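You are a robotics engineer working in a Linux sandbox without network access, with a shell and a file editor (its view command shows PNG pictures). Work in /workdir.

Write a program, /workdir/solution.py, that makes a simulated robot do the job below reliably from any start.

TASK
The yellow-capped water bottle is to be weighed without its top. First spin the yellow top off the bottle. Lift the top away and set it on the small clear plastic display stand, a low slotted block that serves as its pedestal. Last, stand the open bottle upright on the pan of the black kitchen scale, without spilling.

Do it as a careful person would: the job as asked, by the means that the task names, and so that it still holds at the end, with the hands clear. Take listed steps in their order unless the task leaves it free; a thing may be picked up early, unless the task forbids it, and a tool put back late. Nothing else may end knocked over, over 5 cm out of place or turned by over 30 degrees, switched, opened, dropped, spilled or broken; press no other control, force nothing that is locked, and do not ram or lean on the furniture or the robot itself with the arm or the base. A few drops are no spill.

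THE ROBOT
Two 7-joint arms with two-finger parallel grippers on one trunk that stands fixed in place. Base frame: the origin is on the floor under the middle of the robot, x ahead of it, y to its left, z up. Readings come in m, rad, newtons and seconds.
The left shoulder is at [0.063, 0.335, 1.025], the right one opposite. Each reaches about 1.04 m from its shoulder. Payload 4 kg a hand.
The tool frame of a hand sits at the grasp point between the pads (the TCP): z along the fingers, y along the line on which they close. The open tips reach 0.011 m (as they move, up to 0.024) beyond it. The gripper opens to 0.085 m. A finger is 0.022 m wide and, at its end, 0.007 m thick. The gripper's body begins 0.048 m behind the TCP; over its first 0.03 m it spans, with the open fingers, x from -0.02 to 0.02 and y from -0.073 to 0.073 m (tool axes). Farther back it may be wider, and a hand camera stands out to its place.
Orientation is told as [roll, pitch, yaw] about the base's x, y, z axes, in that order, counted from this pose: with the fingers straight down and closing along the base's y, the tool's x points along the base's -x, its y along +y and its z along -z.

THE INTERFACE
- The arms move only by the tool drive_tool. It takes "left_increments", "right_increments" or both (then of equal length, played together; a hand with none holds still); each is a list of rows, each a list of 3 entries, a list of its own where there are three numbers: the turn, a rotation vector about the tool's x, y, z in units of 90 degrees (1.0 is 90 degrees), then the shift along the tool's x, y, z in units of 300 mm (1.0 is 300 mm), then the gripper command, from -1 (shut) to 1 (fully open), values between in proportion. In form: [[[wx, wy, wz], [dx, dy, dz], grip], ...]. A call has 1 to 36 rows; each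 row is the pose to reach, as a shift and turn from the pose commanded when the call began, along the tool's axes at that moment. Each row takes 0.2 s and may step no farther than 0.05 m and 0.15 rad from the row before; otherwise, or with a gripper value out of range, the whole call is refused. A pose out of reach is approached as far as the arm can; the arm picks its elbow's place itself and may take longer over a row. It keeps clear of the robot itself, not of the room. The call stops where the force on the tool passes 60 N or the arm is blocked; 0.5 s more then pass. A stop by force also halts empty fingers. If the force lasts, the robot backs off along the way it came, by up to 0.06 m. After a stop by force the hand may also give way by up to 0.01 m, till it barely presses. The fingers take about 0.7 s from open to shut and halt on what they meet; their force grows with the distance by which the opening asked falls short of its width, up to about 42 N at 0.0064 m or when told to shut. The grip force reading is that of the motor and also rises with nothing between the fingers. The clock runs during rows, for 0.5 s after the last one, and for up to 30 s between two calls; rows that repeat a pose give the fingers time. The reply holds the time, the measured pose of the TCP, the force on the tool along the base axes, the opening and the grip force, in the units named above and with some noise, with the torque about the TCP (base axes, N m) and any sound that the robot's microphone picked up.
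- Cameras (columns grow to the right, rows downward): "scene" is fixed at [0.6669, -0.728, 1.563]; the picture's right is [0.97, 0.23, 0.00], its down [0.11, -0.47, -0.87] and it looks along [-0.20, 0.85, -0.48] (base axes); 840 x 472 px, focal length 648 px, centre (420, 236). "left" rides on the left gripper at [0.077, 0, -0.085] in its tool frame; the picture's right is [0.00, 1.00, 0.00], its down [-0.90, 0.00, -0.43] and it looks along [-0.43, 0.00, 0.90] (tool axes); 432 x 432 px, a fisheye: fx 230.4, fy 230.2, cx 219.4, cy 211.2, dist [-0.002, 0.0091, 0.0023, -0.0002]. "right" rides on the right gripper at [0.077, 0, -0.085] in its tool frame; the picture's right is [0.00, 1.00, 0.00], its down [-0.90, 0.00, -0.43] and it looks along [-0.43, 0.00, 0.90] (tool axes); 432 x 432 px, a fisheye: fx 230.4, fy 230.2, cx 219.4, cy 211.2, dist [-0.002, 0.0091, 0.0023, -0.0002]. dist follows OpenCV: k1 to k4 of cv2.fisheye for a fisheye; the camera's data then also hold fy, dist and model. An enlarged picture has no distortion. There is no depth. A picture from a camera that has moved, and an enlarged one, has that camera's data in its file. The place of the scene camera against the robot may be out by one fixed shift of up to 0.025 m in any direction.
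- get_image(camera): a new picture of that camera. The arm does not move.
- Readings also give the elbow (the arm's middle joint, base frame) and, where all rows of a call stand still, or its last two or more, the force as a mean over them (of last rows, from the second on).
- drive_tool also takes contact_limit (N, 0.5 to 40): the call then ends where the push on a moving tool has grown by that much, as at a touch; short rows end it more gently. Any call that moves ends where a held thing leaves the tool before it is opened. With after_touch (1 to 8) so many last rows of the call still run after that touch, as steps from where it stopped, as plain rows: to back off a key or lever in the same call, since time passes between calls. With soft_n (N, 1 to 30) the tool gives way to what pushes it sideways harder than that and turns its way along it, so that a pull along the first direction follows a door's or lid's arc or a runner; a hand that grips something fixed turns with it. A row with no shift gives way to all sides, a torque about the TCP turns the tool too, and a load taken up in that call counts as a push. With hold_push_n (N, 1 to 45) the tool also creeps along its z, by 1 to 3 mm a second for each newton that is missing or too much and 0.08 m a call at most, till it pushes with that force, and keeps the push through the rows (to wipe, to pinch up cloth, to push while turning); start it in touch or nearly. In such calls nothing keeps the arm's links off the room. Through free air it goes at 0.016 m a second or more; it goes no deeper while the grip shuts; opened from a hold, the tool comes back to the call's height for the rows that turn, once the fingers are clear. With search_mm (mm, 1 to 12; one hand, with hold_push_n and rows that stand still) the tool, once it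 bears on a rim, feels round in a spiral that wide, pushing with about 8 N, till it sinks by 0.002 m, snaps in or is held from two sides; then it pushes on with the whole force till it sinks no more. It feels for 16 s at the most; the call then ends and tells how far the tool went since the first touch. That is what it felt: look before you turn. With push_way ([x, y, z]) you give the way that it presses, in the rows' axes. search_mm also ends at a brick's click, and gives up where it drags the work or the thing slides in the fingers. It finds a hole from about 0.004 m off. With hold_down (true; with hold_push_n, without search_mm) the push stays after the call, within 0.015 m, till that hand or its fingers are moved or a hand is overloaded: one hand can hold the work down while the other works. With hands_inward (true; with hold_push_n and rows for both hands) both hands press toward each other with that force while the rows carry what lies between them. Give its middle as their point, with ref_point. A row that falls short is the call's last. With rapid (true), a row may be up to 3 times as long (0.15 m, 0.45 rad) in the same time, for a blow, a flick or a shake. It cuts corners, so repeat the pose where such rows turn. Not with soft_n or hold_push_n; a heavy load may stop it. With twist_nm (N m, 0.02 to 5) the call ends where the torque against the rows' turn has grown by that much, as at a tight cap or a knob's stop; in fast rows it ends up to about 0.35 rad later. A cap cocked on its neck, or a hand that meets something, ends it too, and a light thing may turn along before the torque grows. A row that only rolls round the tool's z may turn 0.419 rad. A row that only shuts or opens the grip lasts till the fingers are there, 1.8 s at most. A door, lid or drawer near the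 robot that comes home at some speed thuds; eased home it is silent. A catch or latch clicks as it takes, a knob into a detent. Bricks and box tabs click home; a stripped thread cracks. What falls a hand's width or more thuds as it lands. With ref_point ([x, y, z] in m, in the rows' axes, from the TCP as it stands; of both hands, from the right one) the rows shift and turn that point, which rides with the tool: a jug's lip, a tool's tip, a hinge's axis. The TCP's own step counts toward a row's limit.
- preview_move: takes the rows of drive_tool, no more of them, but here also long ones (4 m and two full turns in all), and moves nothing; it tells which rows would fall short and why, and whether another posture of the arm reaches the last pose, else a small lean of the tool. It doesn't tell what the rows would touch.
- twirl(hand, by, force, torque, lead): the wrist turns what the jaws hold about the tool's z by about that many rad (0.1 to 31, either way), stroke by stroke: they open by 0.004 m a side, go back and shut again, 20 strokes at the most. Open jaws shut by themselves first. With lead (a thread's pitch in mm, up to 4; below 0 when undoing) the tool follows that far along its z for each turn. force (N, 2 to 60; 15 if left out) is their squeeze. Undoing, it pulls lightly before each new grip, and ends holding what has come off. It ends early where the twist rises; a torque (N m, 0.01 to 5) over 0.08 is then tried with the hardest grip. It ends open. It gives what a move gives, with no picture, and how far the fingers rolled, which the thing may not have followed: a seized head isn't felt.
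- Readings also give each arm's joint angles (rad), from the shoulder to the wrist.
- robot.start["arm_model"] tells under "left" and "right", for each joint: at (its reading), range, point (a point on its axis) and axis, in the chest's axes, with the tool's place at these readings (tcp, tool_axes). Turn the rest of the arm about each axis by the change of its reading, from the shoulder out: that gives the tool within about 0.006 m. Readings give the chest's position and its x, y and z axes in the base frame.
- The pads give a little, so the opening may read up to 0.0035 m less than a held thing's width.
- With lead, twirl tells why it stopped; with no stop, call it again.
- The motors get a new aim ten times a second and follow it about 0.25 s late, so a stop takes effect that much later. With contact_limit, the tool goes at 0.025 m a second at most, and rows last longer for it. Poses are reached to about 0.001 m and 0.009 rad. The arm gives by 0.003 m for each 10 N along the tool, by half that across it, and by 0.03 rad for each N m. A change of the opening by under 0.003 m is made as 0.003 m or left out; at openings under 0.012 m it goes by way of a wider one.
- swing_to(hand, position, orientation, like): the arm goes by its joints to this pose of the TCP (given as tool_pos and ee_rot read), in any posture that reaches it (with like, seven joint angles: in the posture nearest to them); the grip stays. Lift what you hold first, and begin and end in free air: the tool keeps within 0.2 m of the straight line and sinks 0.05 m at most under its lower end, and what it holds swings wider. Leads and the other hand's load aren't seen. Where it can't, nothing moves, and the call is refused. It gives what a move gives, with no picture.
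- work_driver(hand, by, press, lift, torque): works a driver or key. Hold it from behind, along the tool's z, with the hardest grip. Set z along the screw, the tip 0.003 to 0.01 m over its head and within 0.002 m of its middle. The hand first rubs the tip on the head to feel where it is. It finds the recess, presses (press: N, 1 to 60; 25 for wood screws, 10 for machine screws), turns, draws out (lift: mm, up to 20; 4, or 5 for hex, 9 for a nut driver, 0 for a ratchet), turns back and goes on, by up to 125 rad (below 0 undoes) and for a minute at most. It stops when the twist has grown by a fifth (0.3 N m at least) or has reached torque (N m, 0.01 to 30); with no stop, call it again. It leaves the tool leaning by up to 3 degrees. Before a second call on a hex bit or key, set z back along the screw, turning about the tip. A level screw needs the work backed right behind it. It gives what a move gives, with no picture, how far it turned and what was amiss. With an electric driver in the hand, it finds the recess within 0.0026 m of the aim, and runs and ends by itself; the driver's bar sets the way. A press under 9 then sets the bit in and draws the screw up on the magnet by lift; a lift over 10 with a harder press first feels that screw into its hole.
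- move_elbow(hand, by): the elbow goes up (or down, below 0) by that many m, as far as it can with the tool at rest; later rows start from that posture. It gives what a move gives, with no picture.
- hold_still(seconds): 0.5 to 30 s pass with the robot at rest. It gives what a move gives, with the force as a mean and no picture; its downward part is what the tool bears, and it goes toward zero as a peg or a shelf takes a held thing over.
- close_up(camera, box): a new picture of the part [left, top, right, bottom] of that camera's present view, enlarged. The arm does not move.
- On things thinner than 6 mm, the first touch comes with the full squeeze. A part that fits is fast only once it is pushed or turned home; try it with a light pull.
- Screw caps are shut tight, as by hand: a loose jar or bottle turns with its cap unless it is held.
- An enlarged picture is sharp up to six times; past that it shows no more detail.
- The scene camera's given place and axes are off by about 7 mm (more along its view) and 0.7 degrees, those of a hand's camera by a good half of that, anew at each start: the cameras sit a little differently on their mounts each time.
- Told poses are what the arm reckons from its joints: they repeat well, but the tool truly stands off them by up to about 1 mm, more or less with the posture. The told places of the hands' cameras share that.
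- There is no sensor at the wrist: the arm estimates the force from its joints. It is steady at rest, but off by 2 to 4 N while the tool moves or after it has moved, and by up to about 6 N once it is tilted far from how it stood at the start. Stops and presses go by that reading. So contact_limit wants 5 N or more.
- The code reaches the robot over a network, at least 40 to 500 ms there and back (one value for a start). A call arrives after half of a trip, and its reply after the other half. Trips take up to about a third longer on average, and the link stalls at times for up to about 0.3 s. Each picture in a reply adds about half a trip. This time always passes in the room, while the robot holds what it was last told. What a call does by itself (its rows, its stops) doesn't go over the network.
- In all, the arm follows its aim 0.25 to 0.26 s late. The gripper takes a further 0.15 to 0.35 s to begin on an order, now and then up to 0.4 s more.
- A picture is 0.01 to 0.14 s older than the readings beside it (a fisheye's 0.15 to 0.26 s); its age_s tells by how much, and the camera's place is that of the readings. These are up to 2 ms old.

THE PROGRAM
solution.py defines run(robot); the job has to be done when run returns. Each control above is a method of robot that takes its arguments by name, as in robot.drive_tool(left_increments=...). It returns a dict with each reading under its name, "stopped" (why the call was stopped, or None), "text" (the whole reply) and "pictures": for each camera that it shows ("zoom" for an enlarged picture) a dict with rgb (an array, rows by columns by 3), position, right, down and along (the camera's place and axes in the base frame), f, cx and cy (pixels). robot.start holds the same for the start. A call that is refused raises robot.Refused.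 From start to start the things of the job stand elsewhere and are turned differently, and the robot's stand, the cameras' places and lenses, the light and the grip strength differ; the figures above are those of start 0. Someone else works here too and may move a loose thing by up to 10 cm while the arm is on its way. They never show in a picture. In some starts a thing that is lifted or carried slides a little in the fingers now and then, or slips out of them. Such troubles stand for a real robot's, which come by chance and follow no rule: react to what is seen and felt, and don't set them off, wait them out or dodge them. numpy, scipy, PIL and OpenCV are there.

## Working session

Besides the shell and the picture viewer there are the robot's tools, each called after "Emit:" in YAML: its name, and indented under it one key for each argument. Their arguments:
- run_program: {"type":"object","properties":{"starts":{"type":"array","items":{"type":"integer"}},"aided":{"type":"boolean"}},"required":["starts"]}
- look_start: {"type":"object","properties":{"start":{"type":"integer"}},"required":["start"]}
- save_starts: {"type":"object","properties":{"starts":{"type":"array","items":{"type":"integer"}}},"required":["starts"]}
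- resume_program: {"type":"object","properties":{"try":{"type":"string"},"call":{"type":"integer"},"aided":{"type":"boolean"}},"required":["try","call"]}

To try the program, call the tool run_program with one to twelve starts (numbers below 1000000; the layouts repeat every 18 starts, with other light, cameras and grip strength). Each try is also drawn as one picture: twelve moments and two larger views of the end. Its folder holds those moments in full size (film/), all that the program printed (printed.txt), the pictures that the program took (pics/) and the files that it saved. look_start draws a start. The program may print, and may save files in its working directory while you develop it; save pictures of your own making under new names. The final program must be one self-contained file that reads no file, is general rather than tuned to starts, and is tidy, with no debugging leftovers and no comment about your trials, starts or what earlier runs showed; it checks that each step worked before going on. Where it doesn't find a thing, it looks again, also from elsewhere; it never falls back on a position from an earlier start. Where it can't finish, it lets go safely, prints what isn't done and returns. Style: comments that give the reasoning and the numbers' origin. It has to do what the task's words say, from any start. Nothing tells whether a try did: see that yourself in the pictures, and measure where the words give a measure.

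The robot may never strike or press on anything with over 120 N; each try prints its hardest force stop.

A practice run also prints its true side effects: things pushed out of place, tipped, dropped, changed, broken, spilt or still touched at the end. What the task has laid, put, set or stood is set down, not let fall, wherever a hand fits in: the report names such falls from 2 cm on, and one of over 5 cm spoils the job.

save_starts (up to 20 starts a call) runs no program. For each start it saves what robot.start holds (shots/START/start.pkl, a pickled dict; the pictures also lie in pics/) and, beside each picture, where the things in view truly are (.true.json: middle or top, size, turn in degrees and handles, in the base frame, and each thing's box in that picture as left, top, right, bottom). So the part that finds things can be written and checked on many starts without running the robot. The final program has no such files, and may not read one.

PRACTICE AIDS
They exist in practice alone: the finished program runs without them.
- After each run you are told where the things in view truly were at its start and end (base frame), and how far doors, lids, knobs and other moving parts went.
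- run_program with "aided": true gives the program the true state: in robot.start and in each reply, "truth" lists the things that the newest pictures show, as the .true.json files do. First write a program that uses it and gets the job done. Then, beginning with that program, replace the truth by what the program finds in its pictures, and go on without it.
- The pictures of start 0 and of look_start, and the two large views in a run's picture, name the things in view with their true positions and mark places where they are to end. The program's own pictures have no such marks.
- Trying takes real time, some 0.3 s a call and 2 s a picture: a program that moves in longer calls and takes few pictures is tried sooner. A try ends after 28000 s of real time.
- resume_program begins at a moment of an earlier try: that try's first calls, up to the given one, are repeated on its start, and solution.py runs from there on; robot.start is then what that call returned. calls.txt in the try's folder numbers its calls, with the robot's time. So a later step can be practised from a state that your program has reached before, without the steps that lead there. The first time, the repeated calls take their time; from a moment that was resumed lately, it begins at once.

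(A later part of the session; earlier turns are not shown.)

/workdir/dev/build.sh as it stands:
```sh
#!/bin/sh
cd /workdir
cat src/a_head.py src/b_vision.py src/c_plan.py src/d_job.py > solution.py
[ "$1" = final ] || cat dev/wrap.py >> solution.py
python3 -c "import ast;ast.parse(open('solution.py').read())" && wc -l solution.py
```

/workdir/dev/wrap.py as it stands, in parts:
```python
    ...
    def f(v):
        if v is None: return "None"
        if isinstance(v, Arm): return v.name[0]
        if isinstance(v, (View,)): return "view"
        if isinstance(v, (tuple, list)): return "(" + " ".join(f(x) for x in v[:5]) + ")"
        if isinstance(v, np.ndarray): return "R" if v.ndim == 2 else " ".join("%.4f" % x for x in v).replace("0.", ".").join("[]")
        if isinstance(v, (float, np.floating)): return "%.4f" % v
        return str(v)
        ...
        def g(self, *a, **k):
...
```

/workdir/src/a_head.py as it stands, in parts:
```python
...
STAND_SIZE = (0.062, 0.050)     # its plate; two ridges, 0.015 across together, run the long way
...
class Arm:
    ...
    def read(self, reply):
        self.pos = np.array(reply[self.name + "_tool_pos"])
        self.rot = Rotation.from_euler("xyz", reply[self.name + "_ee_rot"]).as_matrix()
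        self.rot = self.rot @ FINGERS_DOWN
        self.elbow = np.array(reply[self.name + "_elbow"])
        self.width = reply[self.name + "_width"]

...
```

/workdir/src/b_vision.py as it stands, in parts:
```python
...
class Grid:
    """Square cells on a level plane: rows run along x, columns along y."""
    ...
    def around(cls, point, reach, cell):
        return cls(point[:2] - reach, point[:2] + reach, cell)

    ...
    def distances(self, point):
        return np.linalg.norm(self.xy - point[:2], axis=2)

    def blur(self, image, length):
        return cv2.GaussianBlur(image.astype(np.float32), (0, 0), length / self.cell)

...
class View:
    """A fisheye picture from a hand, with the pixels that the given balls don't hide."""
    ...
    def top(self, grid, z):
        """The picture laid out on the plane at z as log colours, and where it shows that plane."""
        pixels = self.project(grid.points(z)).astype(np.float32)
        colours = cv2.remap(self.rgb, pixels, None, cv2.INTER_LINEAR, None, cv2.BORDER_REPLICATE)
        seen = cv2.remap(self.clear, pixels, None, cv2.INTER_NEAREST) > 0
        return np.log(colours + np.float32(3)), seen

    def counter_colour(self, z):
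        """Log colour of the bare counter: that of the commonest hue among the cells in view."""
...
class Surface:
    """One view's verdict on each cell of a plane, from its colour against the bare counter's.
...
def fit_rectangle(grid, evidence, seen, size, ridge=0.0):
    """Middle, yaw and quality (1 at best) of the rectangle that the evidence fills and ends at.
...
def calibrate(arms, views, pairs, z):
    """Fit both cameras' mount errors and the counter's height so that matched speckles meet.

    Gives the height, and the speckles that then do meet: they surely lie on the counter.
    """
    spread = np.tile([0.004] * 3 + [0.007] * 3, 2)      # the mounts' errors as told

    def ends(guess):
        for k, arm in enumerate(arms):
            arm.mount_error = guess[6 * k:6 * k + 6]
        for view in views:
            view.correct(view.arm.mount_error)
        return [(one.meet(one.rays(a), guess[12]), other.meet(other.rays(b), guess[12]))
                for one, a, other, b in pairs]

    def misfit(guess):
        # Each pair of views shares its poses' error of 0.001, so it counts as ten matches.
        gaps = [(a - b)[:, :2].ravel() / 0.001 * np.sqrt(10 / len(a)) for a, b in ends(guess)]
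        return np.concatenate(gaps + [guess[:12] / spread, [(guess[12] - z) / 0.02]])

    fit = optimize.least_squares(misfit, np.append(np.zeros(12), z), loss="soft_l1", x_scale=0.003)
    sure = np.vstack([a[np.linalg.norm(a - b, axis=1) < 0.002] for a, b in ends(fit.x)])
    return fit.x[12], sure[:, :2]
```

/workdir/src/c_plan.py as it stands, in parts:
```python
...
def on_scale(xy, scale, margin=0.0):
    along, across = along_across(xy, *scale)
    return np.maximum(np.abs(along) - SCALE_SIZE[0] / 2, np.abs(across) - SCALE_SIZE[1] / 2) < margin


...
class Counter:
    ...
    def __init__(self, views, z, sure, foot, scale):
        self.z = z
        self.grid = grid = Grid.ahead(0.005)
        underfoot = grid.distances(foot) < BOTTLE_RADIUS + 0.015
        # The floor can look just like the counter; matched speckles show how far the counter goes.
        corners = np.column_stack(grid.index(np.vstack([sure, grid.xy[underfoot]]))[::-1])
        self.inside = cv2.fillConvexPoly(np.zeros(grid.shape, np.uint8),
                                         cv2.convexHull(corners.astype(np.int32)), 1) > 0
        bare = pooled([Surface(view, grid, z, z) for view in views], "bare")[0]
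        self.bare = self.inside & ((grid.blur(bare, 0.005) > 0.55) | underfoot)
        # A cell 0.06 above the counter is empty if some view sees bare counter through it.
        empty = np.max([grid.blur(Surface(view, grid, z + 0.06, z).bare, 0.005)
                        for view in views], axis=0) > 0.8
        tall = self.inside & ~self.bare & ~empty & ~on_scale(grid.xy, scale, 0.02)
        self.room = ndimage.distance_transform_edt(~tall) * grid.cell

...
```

View /workdir/dev/v.png

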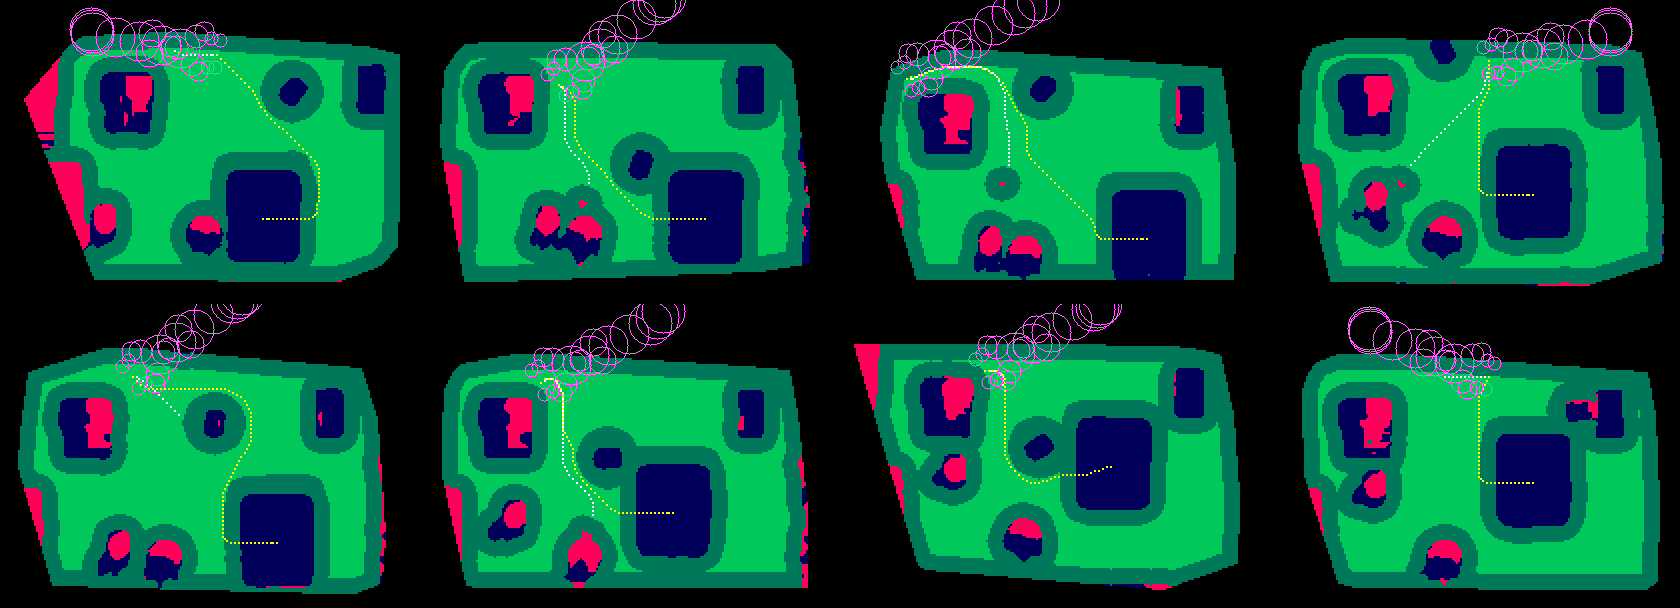

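```bash
cd /workdir; python3 - <<'E'
p='src/c_plan.py'; s=open(p).read()
s=s.replace('''        empty = np.max([grid.blur(Surface(view, grid, z + 0.06, z).bare, 0.005)
                        for view in views], axis=0) > 0.8
        tall = self.inside & ~self.bare & ~empty & ~on_scale(grid.xy, scale, 0.02)
''','''        raised = [Surface(view, grid, z + 0.06, z) for view in views]
        filled = np.max([grid.blur(surface.bare, 0.005) for surface in raised], axis=0) < 0.8
        filled &= sum(surface.seen.astype(int) for surface in raised) >= 2
        tall = filled & self.inside & ~self.bare & ~on_scale(grid.xy, scale, 0.02)
''')
open(p,'w').write(s)
p='src/b_vision.py'; s=open(p).read()
s=s.replace('''    return fit.x[12], sure[:, :2]''','''    crowd = (cdist(sure, sure) < 0.045).sum(axis=1)     # a lone match may be one by chance
    return fit.x[12], sure[crowd >= 4, :2]''')
open(p,'w').write(s)
E
timeout 500 python3 dev/t9.py; dev/build.sh
```

```text
0 right [ 0.423 -0.115  0.91 ] [ 0.435 -0.01   0.91 ] slant 0.70 lean 0.00 gap 0.100 holds [0.235 0.726] [ 0.012 -0.   ] maxz 0.012 0.030 1.3s
5 left [ 0.755 -0.13   0.908] [ 0.51  -0.205  0.908] slant -0.00 lean 0.14 gap 0.046 holds [0.002 0.15 ] [0.002 0.15 ] maxz 0.012 0.030 1.2s
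7 left [ 0.708 -0.132  0.903] [ 0.495 -0.385  0.903] slant -0.00 lean 0.00 gap 0.046 holds [0.002 0.15 ] [ 0.013 -0.15 ] maxz 0.012 0.037 2.0s
10 left [ 0.712 -0.177  0.907] [0.45  0.02  0.907] slant 0.68 lean 0.00 gap 0.009 holds [0.002 0.15 ] [0.002 0.15 ] maxz 0.012 0.030 2.5s
13 left [ 0.575 -0.104  0.912] [ 0.48  -0.22   0.912] slant -0.00 lean 0.00 gap 0.041 holds [0.112 0.15 ] [ 0.013 -0.15 ] maxz 0.012 0.030 1.7s
15 left [ 0.825 -0.121  0.91 ] [ 0.495 -0.25   0.91 ] slant 0.15 lean 0.00 gap 0.047 holds [0.002 0.15 ] [ 0.005 -0.   ] maxz 0.012 0.030 1.5s
16 left [ 0.498 -0.145  0.911] [ 0.465 -0.19   0.911] slant 0.15 lean 0.00 gap 0.043 holds [0.002 0.15 ] [ 0.005 -0.   ] maxz 0.012 0.030 1.3s
17 right [ 0.478 -0.089  0.91 ] [0.48 0.02 0.91] slant 0.51 lean 0.00 gap 0.106 holds [0.051 0.729] [0.002 0.15 ] maxz 0.012 0.030 1.0s
1220 solution.py
```

Emit:
run_program:
  starts: [0,3,5]
  aided: true

```text
start 0: the program ran to its end; ended at 198 s after 95 calls; force stops 0; side effects: none; picture: runs/006_start0/film.png
truly, at the start (base frame, m): water bottle middle [0.423, -0.115, 1.016], turned 149.0 degrees; lid middle [0.423, -0.115, 1.12], turned 149.0 degrees; slotted display stand middle [0.525, 0.177, 0.917], turned 140.0 degrees; kitchen scale pan top [0.846, 0.105, 0.928], turned -90.0 degrees; ink pad middle [0.558, -0.23, 0.918], turned -90.0 degrees; index card middle [0.52, 0.37, 0.911], turned 180.0 degrees
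truly, at the end (base frame, m): water bottle middle [0.838, 0.104, 1.034], turned 96.0 degrees; lid middle [0.526, 0.178, 0.93], turned 50.0 degrees; slotted display stand middle [0.525, 0.177, 0.917], turned 140.0 degrees; kitchen scale pan top [0.846, 0.105, 0.928], turned -90.0 degrees; kitchen scale tare button middle [0.742, 0.05, 0.929], slid to -0.0 (shut 0.0, open 0.002); kitchen scale middle [0.828, 0.105, 0.919], turned -90.0 degrees; pen pot middle [0.878, -0.04, 0.959], turned -90.0 degrees; socket switch middle [0.983, -0.166, 1.147], turned to -7.0 degrees (shut -7.0, open 7.0); second socket switch middle [0.983, -0.195, 1.147], turned to 7.0 degrees (shut -7.0, open 7.0); index card middle [0.52, 0.37, 0.911], turned 180.0 degrees; rubber stamp middle [0.85, -0.285, 0.949], turned 180.0 degrees; ink pad middle [0.558, -0.23, 0.918], turned -90.0 degrees
truly, parts that move: kitchen scale tare button slides from 0 (shut) to 2 (open) mm: -0 at the start, -0 to -0 on the way, -0 at the end; socket switch turns from -7 (shut) to 7 (open) degrees: -7 at the start, -7 to -7 on the way, -7 at the end; second socket switch turns from -7 (shut) to 7 (open) degrees: 7 at the start, 7 to 7 on the way, 7 at the end; top left service counter drawer slides from 0 (shut) to 475 (open) mm: 0 at the start, 0 to 0 on the way, 0 at the end

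start 3: the program ran to its end; ended at 207 s after 81 calls; force stops 0; side effects: bottle is still touched; bottle/cap is still touched; picture: runs/006_start3/film.png
truly, at the start (base frame, m): water bottle middle [0.484, -0.121, 1.016], turned 64.0 degrees; lid middle [0.484, -0.121, 1.12], turned 64.0 degrees; slotted display stand middle [0.446, 0.133, 0.917], turned 172.0 degrees; kitchen scale pan top [0.743, 0.13, 0.928], turned -90.0 degrees; ink pad middle [0.558, -0.28, 0.918], turned -90.0 degrees; index card middle [0.52, 0.32, 0.911], turned 180.0 degrees; kitchen scale tare button middle [0.639, 0.075, 0.929], slid to -0.0 (shut 0.0, open 0.002)
truly, at the end (base frame, m): water bottle middle [0.703, -0.012, 1.017], turned 57.0 degrees; lid middle [0.369, 0.144, 0.971], turned -76.0 degrees; slotted display stand middle [0.446, 0.133, 0.917], turned 172.0 degrees; kitchen scale tare button middle [0.639, 0.075, 0.929], slid to -0.0 (shut 0.0, open 0.002); kitchen scale middle [0.725, 0.13, 0.919], turned -90.0 degrees; pen pot middle [0.878, -0.09, 0.959], turned -90.0 degrees; index card middle [0.52, 0.32, 0.911], turned 180.0 degrees; rubber stamp middle [0.747, -0.26, 0.949], turned 180.0 degrees; ink pad middle [0.558, -0.28, 0.918], turned -90.0 degrees; socket switch middle [0.983, -0.216, 1.147], turned to -7.0 degrees (shut -7.0, open 7.0); second socket switch middle [0.983, -0.245, 1.147], turned to 7.0 degrees (shut -7.0, open 7.0)
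truly, parts that move: kitchen scale tare button slides from 0 (shut) to 2 (open) mm: -0 at the start, -0 to -0 on the way, -0 at the end; socket switch turns from -7 (shut) to 7 (open) degrees: -7 at the start, -7 to -7 on the way, -7 at the end; second socket switch turns from -7 (shut) to 7 (open) degrees: 7 at the start, 7 to 7 on the way, 7 at the end
Stopped because the cap could not be set on the stand. Not done: set the cap on the stand; stand the bottle on the scale.

start 5: the program ran to its end; ended at 194 s after 95 calls; force stops 0; side effects: none; picture: runs/006_start5/film.png
truly, at the start (base frame, m): water bottle middle [0.754, -0.129, 1.016], turned -106.0 degrees; lid middle [0.754, -0.129, 1.12], turned -106.0 degrees; slotted display stand middle [0.705, 0.0, 0.917], turned -19.0 degrees; kitchen scale pan top [0.846, 0.159, 0.928], turned -90.0 degrees; index card middle [0.52, 0.27, 0.911], turned 180.0 degrees; ink pad middle [0.558, -0.33, 0.918], turned -90.0 degrees
truly, at the end (base frame, m): water bottle middle [0.838, 0.163, 1.034], turned -85.0 degrees; lid middle [0.707, -0.001, 0.93], turned 107.0 degrees; slotted display stand middle [0.705, 0.0, 0.917], turned -19.0 degrees; kitchen scale pan top [0.846, 0.159, 0.928], turned -90.0 degrees; kitchen scale middle [0.828, 0.159, 0.919], turned -90.0 degrees; index card middle [0.52, 0.27, 0.911], turned 180.0 degrees; ink pad middle [0.558, -0.33, 0.918], turned -90.0 degrees; microfibre cloth middle [0.529, -0.652, 0.913], its own corners [[0.4, -0.511, 0.913], [0.387, -0.771, 0.913], [0.65, -0.787, 0.913], [0.663, -0.527, 0.913]], 100% lying open; pen pot middle [0.878, -0.14, 0.959], turned -90.0 degrees
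truly, parts that move: kitchen scale tare button slides from 0 (shut) to 2 (open) mm: -0 at the start, -0 to -0 on the way, -0 at the end; socket switch turns from -7 (shut) to 7 (open) degrees: -7 at the start, -7 to -7 on the way, -7 at the end; second socket switch turns from -7 (shut) to 7 (open) degrees: 7 at the start, 7 to 7 on the way, 7 at the end
```

```bash
cd /workdir; cat runs/006_start3/log.txt | cut -c1-210
```

```text
start B .484 -.121 1.016 | C .484 -.121 1.120 | S .446 .133 .917 | P .743 .130 .928
> work
> survey
   #1 2s swing l [.4202 .1602 1.2401] w0.0853 Fz1.3 q3 0.0 q7 2.7  
   #2 3s swing r [.4201 -.1601 1.2393] w0.0853 Fz1.4 q3 -0.0 q7 2.7  
   #3 pic1 l 
   #4 pic2 r 
   #5 12s swing l [.3995 .3005 1.2597] w0.0853 Fz0.3 q3 0.0 q7 0.4  
   #6 20s swing r [.3998 -.3000 1.2599] w0.0853 Fz0.0 q3 0.0 q7 0.4  
   #7 pic3 l 
   #8 pic4 r 
   #9 23s swing l [.5603 .0997 1.2297] w0.0853 Fz-1.5 q3 -0.0 q7 -0.2  
   #10 pic5 l 
   #11 30s swing l [.4499 .4602 1.2803] w0.0853 Fz0.1 q3 0.0 q7 1.6  
   #12 33s swing r [.5601 -.0994 1.2301] w0.0853 Fz0.5 q3 -0.1 q7 -0.2  
   #13 pic6 r 
   #14 39s swing r [.4498 -.4600 1.2801] w0.0853 Fz0.5 q3 0.1 q7 1.6  
< survey None stand ([.4449 .1324 .9259] 3.0101) pan [.7395 .1284 .9299] z 0.9119 foot [.4834 -.1212 .9119]
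> share_out
< share_out ([.4834 -.1212 .9119] 0.3000) holder left
> bring_bottle [.4834 -.1212 .9119] 0.3000
> take_bottle
   #15 57s swing l [.4271 -.0042 1.2718] w0.0853 Fz-1.4 q3 -0.1 q7 -0.9  
> approach R
   #16 58s drive l [.4282 -.0033 1.2221] w0.0853 Fz-2.5 q3 -0.1 q7 -0.7  
   #17 pic7 l 
< sight_mark [.4915 -.1391 1.0976] 
   #18 60s drive l [.4454 -.0450 1.1517] w0.0853 Fz0.6 q3 -0.1 q7 -0.3  
   #19 pic8 l 
< sight_mark [.4919 -.1401 1.1012] 
   #20 62s drive l [.4550 -.0633 1.0817] w0.0853 Fz-1.4 q3 -0.1 q7 -0.1  
   #21 pic9 l 
< sight_mark [.4749 -.1120 1.1181] 
   #22 64s drive l [.4431 -.0438 1.0173] w0.0853 Fz-1.1 q3 -0.0 q7 0.1  
   #23 pic10 l 
< sight_mark [.4926 -.1415 1.1210] 
   #24 67s drive l [.4911 -.1376 1.0174] w0.0853 Fz0.0 q3 -0.1 q7 -0.0  B .485 -.122 1.017 | C .485 -.123 1.120
   #25 pic11 l C .485 -.122 1.120
< sight_mark [.4827 -.1221 1.1188] 
   #26 69s drive l [.4815 -.1195 1.0169] w0.0853 Fz-1.5 q3 -0.1 q7 -0.0  B .484 -.122 1.016 | C .484 -.122 1.120
< approach True 
   #27 71s drive l [.4811 -.1186 1.0168] w0.0589 Fz-1.2 q3 -0.1 q7 -0.0  B .484 -.123 1.017 | C .484 -.123 1.120
   #28 pic12 l 
< sight_mark [.4838 -.1266 1.1232] 
> carry [.4834 -.1212 .9119] 0.3000
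   #29 73s drive l [.4808 -.1135 1.0285] w0.0589 Fz-5.6 q3 -0.1 q7 -0.0  B .484 -.117 1.028 | C .484 -.118 1.132
   #30 pic13 l B .484 -.118 1.028
< sight_mark [.4838 -.1221 1.1353] 
> touch_down l 1.0164
   #31 75s drive l [.4810 -.1132 1.0169] w0.0589 Fz-3.8 q3 -0.1 q7 -0.0 STOP stopped in row 6 (left hand): the force on the tool changed by as much as was asked; the commanded pose now li B .484 -.117 1.017 | C
< touch_down True 
> unscrew
   #32 81s swing r [.3844 -.1722 1.2422] w0.0853 Fz0.0 q3 -0.1 q7 0.0  B .484 -.118 1.017 | C .484 -.119 1.120
   #33 82s drive r [.3844 -.1724 1.2421] w0.0853 Fz0.0 q3 -0.1 q7 0.0  
   #34 85s drive r [.4835 -.1226 1.1774] w0.0853 Fz-0.4 q3 -0.2 q7 1.3  C .484 -.118 1.120
   #35 pic14 r C .484 -.119 1.120
   #36 91s drive r [.4837 -.1220 1.1781] w0.0853 Fz0.6 q3 0.3 q7 -1.2  
   #37 pic15 r 
   #38 93s drive r [.4838 -.1220 1.1781] w0.0000 Fz0.7 q3 0.3 q7 -1.2  
   #39 94s drive r [.4846 -.1187 1.1680] w0.0000 Fz1.4 q3 0.3 q7 -1.2  
> touch_down r 1.1519
   #40 97s drive r [.4849 -.1188 1.1507] w0.0000 Fz2.2 q3 0.3 q7 -1.2 STOP stopped in row 8 (right hand): the force on the tool changed by as much as was asked; the commanded pose now l C .484 -.118 1.120
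< touch_down True 
   #41 98s drive r [.4844 -.1187 1.1584] w0.0000 Fz0.0 q3 0.3 q7 -1.2  C .484 -.119 1.120
   #42 100s drive r [.4845 -.1187 1.1583] w0.0552 Fz-0.3 q3 0.3 q7 -1.2  
   #43 102s drive r [.4851 -.1191 1.1387] w0.0552 Fz2.7 q3 0.3 q7 -1.2  C .484 -.118 1.120
   #44 130s twirl r [.4850 -.1192 1.1479] w0.0316 Fz1.9 q3 -0.6 q7 2.7 STOP it has come off its thread and is still held C .484 -.119 1.129
   #45 132s drive r [.4848 -.1186 1.1779] w0.0316 Fz-1.3 q3 -0.6 q7 2.7  C .484 -.119 1.159
   #46 138s drive r [.4848 -.1189 1.1777] w0.0316 Fz0.7 q3 -0.1 q7 -0.0  C .485 -.119 1.159
   #47 pic16 r 
< sight_cap [.0000 .0007 .0188] 
> set_cap
> make_way (([.3665 .0368 1.1919] R) ([.3685 .1425 .9904] R) ([.4449 .1324 .9504] R))
> rest_capper
   #48 140s drive r [.4845 -.1193 1.1919] w0.0316 Fz1.3 q3 -0.1 q7 -0.0  C .485 -.119 1.173
   #49 142s drive r [.3824 -.1708 1.2424] w0.0316 Fz-0.3 q3 -0.1 q7 0.0  C .383 -.170 1.223
   #50 147s swing r [.4505 -.4599 1.2801] w0.0316 Fz1.2 q3 0.0 q7 1.6  C .462 -.450 1.269 t52
> bring_bottle [.7050 -.0250 .9119] 0.7500
   #51 pic17 l C .462 -.450 1.268 t52
< sight_mark [.4881 -.1306 1.1140] 
> carry [.7050 -.0250 .9119] 0.7500
   #52 154s drive l [.5177 -.0785 1.0285] w0.0589 Fz-6.4 q3 -0.1 q7 -0.1  B .521 -.082 1.028
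   #53 pic18 l 
< sight_mark [.5250 -.0950 1.1254] 
   #54 157s drive l [.5577 -.0400 1.0291] w0.0589 Fz-5.3 q3 -0.0 q7 -0.2  B .560 -.044 1.029
   #55 pic19 l 
< sight_mark [.5651 -.0564 1.1265] 
   #56 160s drive l [.6331 -.0185 1.0282] w0.0589 Fz-5.4 q3 0.0 q7 -0.4  B .636 -.022 1.028 | C .462 -.450 1.269 t52
   #57 pic20 l B .636 -.023 1.028 | C .462 -.450 1.268 t52
< sight_mark [.6393 -.0360 1.1254] 
   #58 163s drive l [.7008 -.0074 1.0297] w0.0589 Fz-5.8 q3 0.1 q7 -0.7  B .703 -.012 1.029 | C .462 -.450 1.269 t52
   #59 pic21 l B .703 -.011 1.029 | C .462 -.450 1.268 t52
< sight_mark [.7051 -.0251 1.1268] 
> touch_down l 1.0169
   #60 166s drive l [.7012 -.0075 1.0169] w0.0589 Fz-4.9 q3 0.0 q7 -0.7 STOP stopped in row 7 (left hand): the force on the tool changed by as much as was asked; the commanded pose now li B .703 -.012 1.017
< touch_down True 
   #61 171s swing r [.2902 -.0555 1.2415] w0.0316 Fz0.4 q3 -0.1 q7 0.0  B .703 -.011 1.017 | C .290 -.055 1.222
   #62 173s drive r [.3676 .0361 1.1922] w0.0316 Fz0.1 q3 -0.0 q7 0.0  C .368 .037 1.173
   #63 pic22 r C .367 .036 1.173
< sight_stand 0.0017 stand ([.4464 .1332 .9259] 3.0040)
   #64 177s drive r [.3697 .1438 .9903] w0.0316 Fz0.7 q3 0.2 q7 -1.1  C .370 .144 .971
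   #65 pic23 r 
< sight_stand inf stand ([.4464 .1332 .9259] 3.0040)
> make_way (([.3670 .0364 1.1919] R) ([.3701 .1437 .9904] R) ([.4464 .1332 .9504] R))
   #66 181s drive r [.3679 .0362 1.1921] w0.0316 Fz0.6 q3 -0.0 q7 -0.0  C .368 .037 1.173
   #67 pic24 r 
< sight_stand 0.0005 stand ([.4469 .1330 .9259] 3.0037)
   #68 184s drive r [.3697 .1443 .9900] w0.0316 Fz0.5 q3 0.2 q7 -1.1  C .370 .144 .971
   #69 pic25 r 
< sight_stand inf stand ([.4469 .1330 .9259] 3.0037)
> make_way (([.3673 .0362 1.1919] R) ([.3706 .1436 .9904] R) ([.4469 .1330 .9504] R))
   #70 188s drive r [.3678 .0353 1.1921] w0.0316 Fz0.7 q3 -0.0 q7 0.0  C .368 .036 1.173
   #71 pic26 r 
< sight_stand 0.0007 stand ([.4463 .1335 .9259] 3.0077)
   #72 192s drive r [.3691 .1442 .9905] w0.0316 Fz0.4 q3 0.2 q7 -1.0  C .369 .144 .971
   #73 pic27 r 
< sight_stand inf stand ([.4463 .1335 .9259] 3.0077)
> make_way (([.3668 .0366 1.1919] R) ([.3700 .1438 .9904] R) ([.4463 .1335 .9504] R))
   #74 196s drive r [.3659 .0359 1.1911] w0.0316 Fz0.3 q3 -0.0 q7 0.0  B .703 -.012 1.017 | C .366 .036 1.172
   #75 pic28 r C .366 .037 1.172
< sight_stand 0.0001 stand ([.4464 .1334 .9259] 3.0078)
   #76 199s drive r [.3711 .1441 .9907] w0.0316 Fz-0.3 q3 0.1 q7 -1.1  B .703 -.011 1.017 | C .371 .144 .972
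   #77 pic29 r 
< sight_stand inf stand ([.4464 .1334 .9259] 3.0078)
> make_way (([.3669 .0365 1.1919] R) ([.3701 .1436 .9904] R) ([.4464 .1334 .9504] R))
   #78 203s drive r [.3663 .0367 1.1922] w0.0316 Fz1.0 q3 -0.1 q7 -0.0  C .367 .037 1.173
   #79 pic30 r C .366 .037 1.173
< sight_stand 0.0006 stand ([.4460 .1328 .9259] 2.9984)
   #80 207s drive r [.3690 .1439 .9903] w0.0316 Fz1.4 q3 0.2 q7 -1.1  C .369 .144 .971
   #81 pic31 r 
< sight_stand inf stand ([.4460 .1328 .9259] 2.9984)
! set_cap Trouble the cap could not be set on the stand
! work Trouble the cap could not be set on the stand
real 413 s, 81 calls
```

View /workdir/runs/006_start3/film.png

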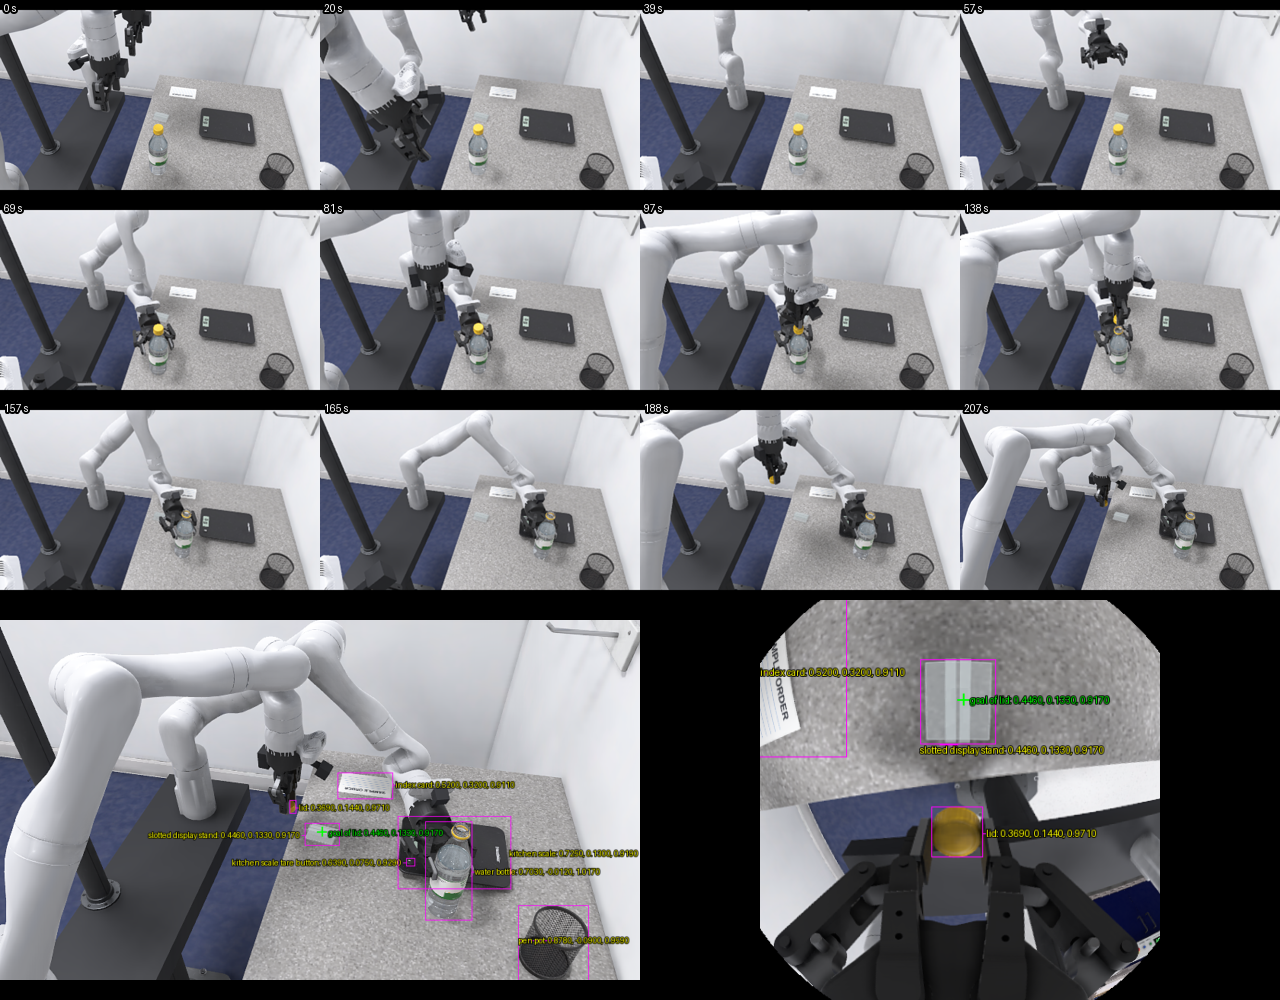

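```bash
cd /workdir; ls runs/006_start3/pics | head -12; cat runs/006_start3/pics/$(ls runs/006_start3/pics | grep json | sed -n 10p); echo; for s in 0 5; do grep -v "^   #[0-9]* [0-9]*s" runs/006_start$s/log.txt | grep -A0 -E "sight|real|survey|scale_has|touch_down (True|False)|pic.*[BC] " | cut -c1-130 | tr '\n' ';' | sed 's/< sight_mark/m/g; s/  */ /g'; echo; echo; done
```

```text
000_left.json
000_left.png
000_right.json
000_right.png
000_scene.json
000_scene.png
003_left.json
003_left.png
004_right.json
004_right.png
009_left.json
009_left.png
{"position": [0.3913, 0.0724, 1.2995], "right": [-0.9021, -0.4317, 0.0013], "down": [-0.1868, 0.3878, -0.9026], "along": [0.3891, -0.8145, -0.4304], "f": 230.4, "cx": 219.4, "cy": 211.2, "fy": 230.2, "dist": [-0.002, 0.0091, 0.0023, -0.0002], "model": "fisheye", "age_s": 0.228}
> survey;--;< survey None stand ([.5243 .1786 .9277] 2.4565) pan [.8427 .1048 .9317] z 0.9137 foot [.4220 -.1140 .9137];--;m [.4281 -.0941 1.0955] ;--;m [.4263 -.1044 1.1055] ;--;m [.4259 -.1039 1.1114] ;--;m [.4263 -.1040 1.1220] ;--;m [.4236 -.1145 1.1152] ;--;m [.4238 -.1160 1.1250] ;--;m [.4209 -.0652 1.1366] ;--;m [.4200 -.0255 1.1373] ;--;< touch_down True ;--;< touch_down True ;--;< sight_cap [.0000 .0009 .0153] ;--; #51 pic18 l C .452 .203 1.174;< sight_stand 0.0025 stand ([.5252 .1763 .9277] 2.4476); #53 pic19 l C .467 .225 .972 t1;< sight_stand 0.0010 stand ([.5243 .1767 .9277] 2.4422); #54 pic20 l C .467 .225 .973 t1;< sight_cap [.0000 .0013 .0152] ;--;< touch_down True ;--;> scale_has_moved;--;< scale_has_moved False pan [.8427 .1048 .9317] z 0.9137 foot [.4197 -.0237 .9137];--;m [.4220 -.0143 1.1164] ;--;m [.4547 .0178 1.1274] ; #70 pic26 r B .492 .053 1.029;m [.4941 .0611 1.1288] ;--;m [.5508 .0952 1.1292] ;--;m [.5988 .1289 1.1281] ;--;m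 [.6312 .1702 1.1276] ;--;m [.6693 .2084 1.1286] ;--;m [.7298 .2398 1.1277] ;--;m [.8096 .2387 1.1287] ;--;m [.8450 .1999 1.1468] ;--;m [.8432 .1203 1.1461] ;--;m [.8446 .1047 1.1457] ;--;< touch_down True ;> scale_has_moved;--;< scale_has_moved False pan [.8427 .1048 .9317] z 0.9137 foot [.8446 .1047 .9317];--;m [.8672 .1163 1.0936] ;real 394 s, 95 calls;

> survey;--;< survey None stand ([.7062 .0003 .9296] 2.7997) pan [.8440 .1589 .9336] z 0.9156 foot [.7533 -.1302 .9156];--;m [.7661 -.1405 1.0967] ;--;m [.7614 -.1362 1.1051] ;--;m [.7612 -.1380 1.1117] ;--;m [.7579 -.1341 1.1221] ;--;m [.7495 -.1255 1.1227] ;--;m [.7521 -.1302 1.1232] ;--;m [.7158 -.1654 1.1355] ; #32 pic14 l C .663 -.194 1.132;m [.6593 -.1926 1.1349] ;--;m [.5801 -.1951 1.1349] ;--;m [.5101 -.2050 1.1351] ;--;< touch_down True ;--;< touch_down True ;--;< sight_cap [.0000 .0009 .0143] ;--;< sight_stand 0.0016 stand ([.7076 -.0004 .9296] 2.7872);--;< sight_stand 0.0027 stand ([.7051 -.0015 .9296] 2.7987); #58 pic22 r C .635 .027 .977 t4;< sight_cap [.0000 .0014 .0170] ;--;< touch_down True ;--;> scale_has_moved;--;< scale_has_moved False pan [.8440 .1589 .9336] z 0.9156 foot [.5121 -.2057 .9156];--;m [.5150 -.2123 1.1162] ;--;m [.5558 -.1770 1.1275] ;--;m [.6354 -.1743 1.1291] ;--;m [.6899 -.1399 1.1278] ;--;m [.7288 -.0994 1.1283] ;--;m [.7706 -.0615 1.1279] ;--;m [.8107 -.0197 1.1281] ; #84 pic33 l B .837 .030 1.037;m [.8424 .0249 1.1364] ;--;m [.8445 .0952 1.1465] ;--;m [.8440 .1587 1.1467] ;--;< touch_down True ;> scale_has_moved;--;< scale_has_moved False pan [.8440 .1589 .9336] z 0.9156 foot [.8440 .1587 .9336];--;m [.8662 .1509 1.0940] ;real 389 s, 95 calls;
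```

```bash
cd /workdir; cat > dev/off.py <<'E'
import sys,pickle,time,json,glob,re
exec(''.join(open('/workdir/src/'+f).read() for f in('a_head.py','b_vision.py','c_plan.py','d_job.py')))
np.set_printoptions(precision=3,suppress=True,linewidth=170)
class FA: mount_error=np.zeros(6)
def pics(run): return sorted(f[:-4] for f in glob.glob(f'/workdir/runs/{run}/pics/*.png') if '/000_' not in f)
def load(f):
    d=json.load(open(f+'.json')); d['rgb']=cv2.imread(f+'.png')[:,:,::-1].copy(); return View(d,FA,np.zeros((0,4)))
E
cat > dev/t10.py <<'E'
exec(open('dev/off.py').read())
rows=[]
for run,ks in(('006_start3',[7,8,9,10,11,12,17,18]),('006_start0',[7,9,10,11,12,24,25,36]),('006_start5',[7,9,10,11,12,27,28,37])):
    P=pics(run); r=[];m=[]
    for k in ks:
        v=load(P[min(k,len(P))-1]); b=v.counter_colour(.91); c=np.log(v.rgb+np.float32(8))-(b-b.mean()); R,G,B=np.moveaxis(c,2,0)
        y=(G-B>.6)&(R-G>-.05)&(R-G<.38); yy=np.argwhere(y[:300,140:300]); cy=int(np.clip(np.median(yy[:,0]) if len(yy) else 200,55,370))
        r.append(cv2.resize(v.rgb[cy-55:cy+55,165:275,::-1],None,fx=2,fy=2,interpolation=0)); m.append(cv2.resize(np.dstack([y*1.,np.clip(G-B,0,1.5)/1.5,np.clip(R-G,0,.5)*2])[cy-55:cy+55,165:275]*255,None,fx=2,fy=2,interpolation=0).astype(np.uint8))
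        print(run,k,b-b.mean())
    rows+=[np.hstack(r),np.hstack(m)]
cv2.imwrite('dev/v.png',np.vstack(rows))
E
python3 dev/t10.py
```

```text
006_start3 7 [ 0.026 -0.004 -0.022]
006_start3 8 [ 0.026 -0.004 -0.022]
006_start3 9 [ 0.026 -0.004 -0.022]
006_start3 10 [ 0.025 -0.004 -0.021]
006_start3 11 [ 0.024 -0.004 -0.019]
006_start3 12 [ 0.023 -0.004 -0.019]
006_start3 17 [ 0.024 -0.004 -0.02 ]
006_start3 18 [ 0.023 -0.004 -0.019]
006_start0 7 [ 0.027 -0.003 -0.024]
006_start0 9 [ 0.022 -0.003 -0.019]
006_start0 10 [ 0.021 -0.003 -0.018]
006_start0 11 [ 0.019 -0.003 -0.015]
006_start0 12 [ 0.02  -0.003 -0.017]
006_start0 24 [ 0.02  -0.003 -0.017]
006_start0 25 [ 0.02  -0.003 -0.017]
006_start0 36 [ 0.05   0.007 -0.057]
006_start5 7 [-0.004 -0.008  0.011]
006_start5 9 [-0.006 -0.007  0.014]
006_start5 10 [-0.007 -0.007  0.014]
006_start5 11 [-0.024 -0.008  0.032]
006_start5 12 [-0.025 -0.009  0.033]
006_start5 27 [-0.007 -0.008  0.014]
006_start5 28 [-0.009 -0.008  0.017]
006_start5 37 [ 0.036 -0.006 -0.03 ]
```

View /workdir/dev/v.png

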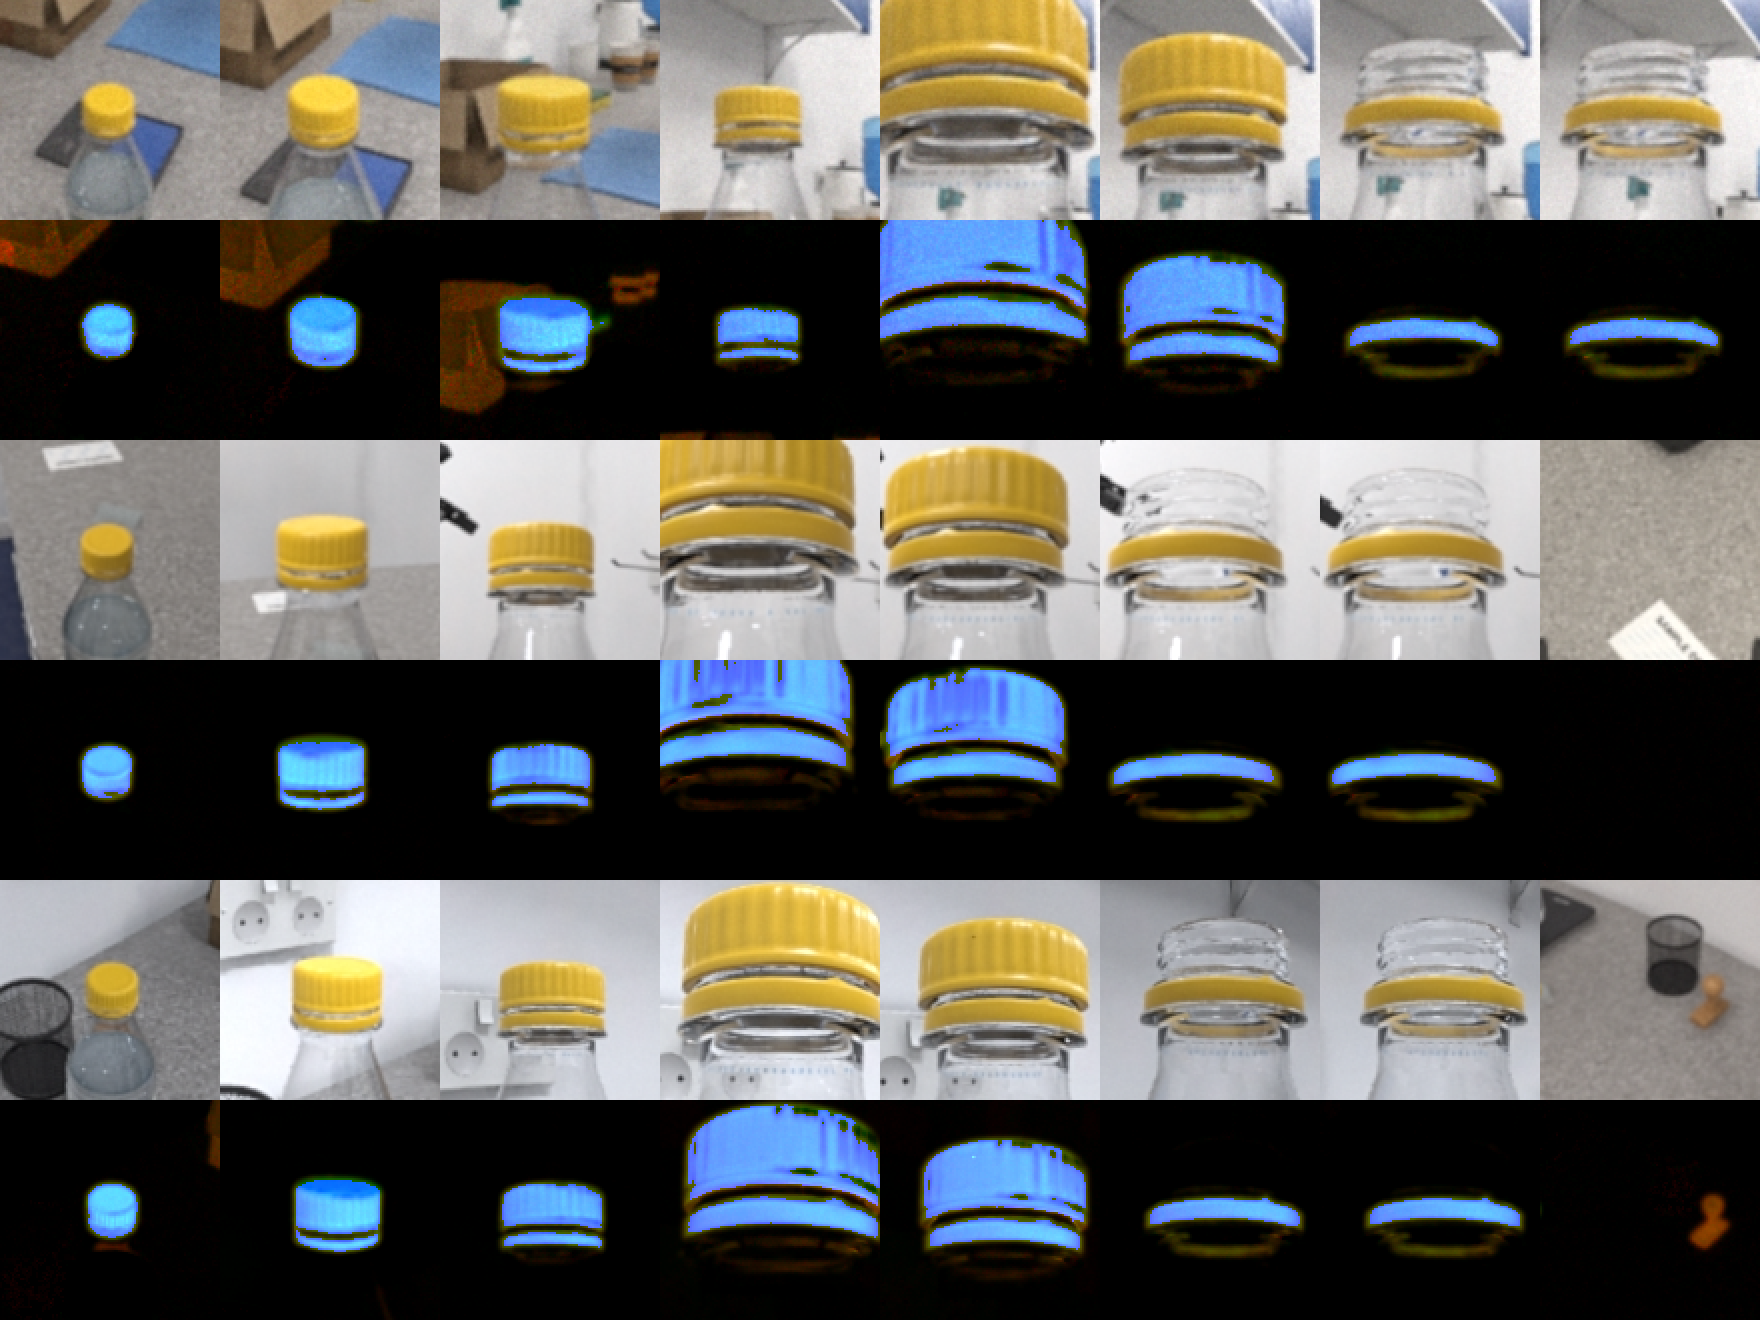

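```bash
cd /workdir; cat > dev/t11.py <<'E'
exec(open('dev/off.py').read())
rows=[]
for run,k,c in(('006_start3',22,(.446,.133)),('006_start3',23,(.446,.133)),('006_start0',19,(.525,.177)),('006_start5',21,(.705,0))):
    v=load(pics(run)[k-1]); g=Grid.around(np.array(c),.16,.0015); z=.912
    col,seen=v.top(g,z+.003); col=g.blur(col,g.cell)-v.counter_colour(z); S=Surface(v,g,z+.003,z)
    t=col[...,1]-col[...,0]; b=col[...,2]-col[...,1]; l=col.mean(2); near=g.distances(np.array(c))<.02; ring=(abs(g.distances(np.array(c))-.055)<.005)
    print(run,k,'in',t[near].mean().round(3),b[near].mean().round(3),l[near].mean().round(3),'ring',np.median(t[ring]).round(3),np.median(b[ring]).round(3),np.median(l[ring]).round(3),fit_rectangle(g,S.stand,S.seen,STAND_SIZE,.3))
    ims=[.5+l,.5+t*10,.5+b*5,S.bare*1.,S.stand/1.5+.2,S.seen*1.]
    rows.append(cv2.resize((np.clip(np.hstack(ims),0,1)*255).astype(np.uint8),None,fx=1.3,fy=1.3))
cv2.imwrite('dev/v.png',np.vstack([r[:275,:1660] for r in rows]))
E
python3 dev/t11.py
```

```text
006_start3 22 in 0.038 0.013 0.176 ring 0.002 0.003 0.124 (array([0.443, 0.136]), np.float64(2.9881979782609824), np.float64(0.98979275877321))
006_start3 23 in 0.039 0.015 0.148 ring -0.002 -0.002 -0.142 (array([0.446, 0.137]), np.float64(2.9804483454922344), np.float64(0.12694495627125613))
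006_start0 19 in 0.038 0.013 0.303 ring -0.002 -0.004 0.197 (array([0.527, 0.176]), np.float64(2.446750229648451), np.float64(1.3094264263937414))
006_start5 21 in 0.038 0.008 0.409 ring -0.004 -0.009 0.148 (array([ 0.704, -0.001]), np.float64(2.8097803158401966), np.float64(0.6309522208218308))
```

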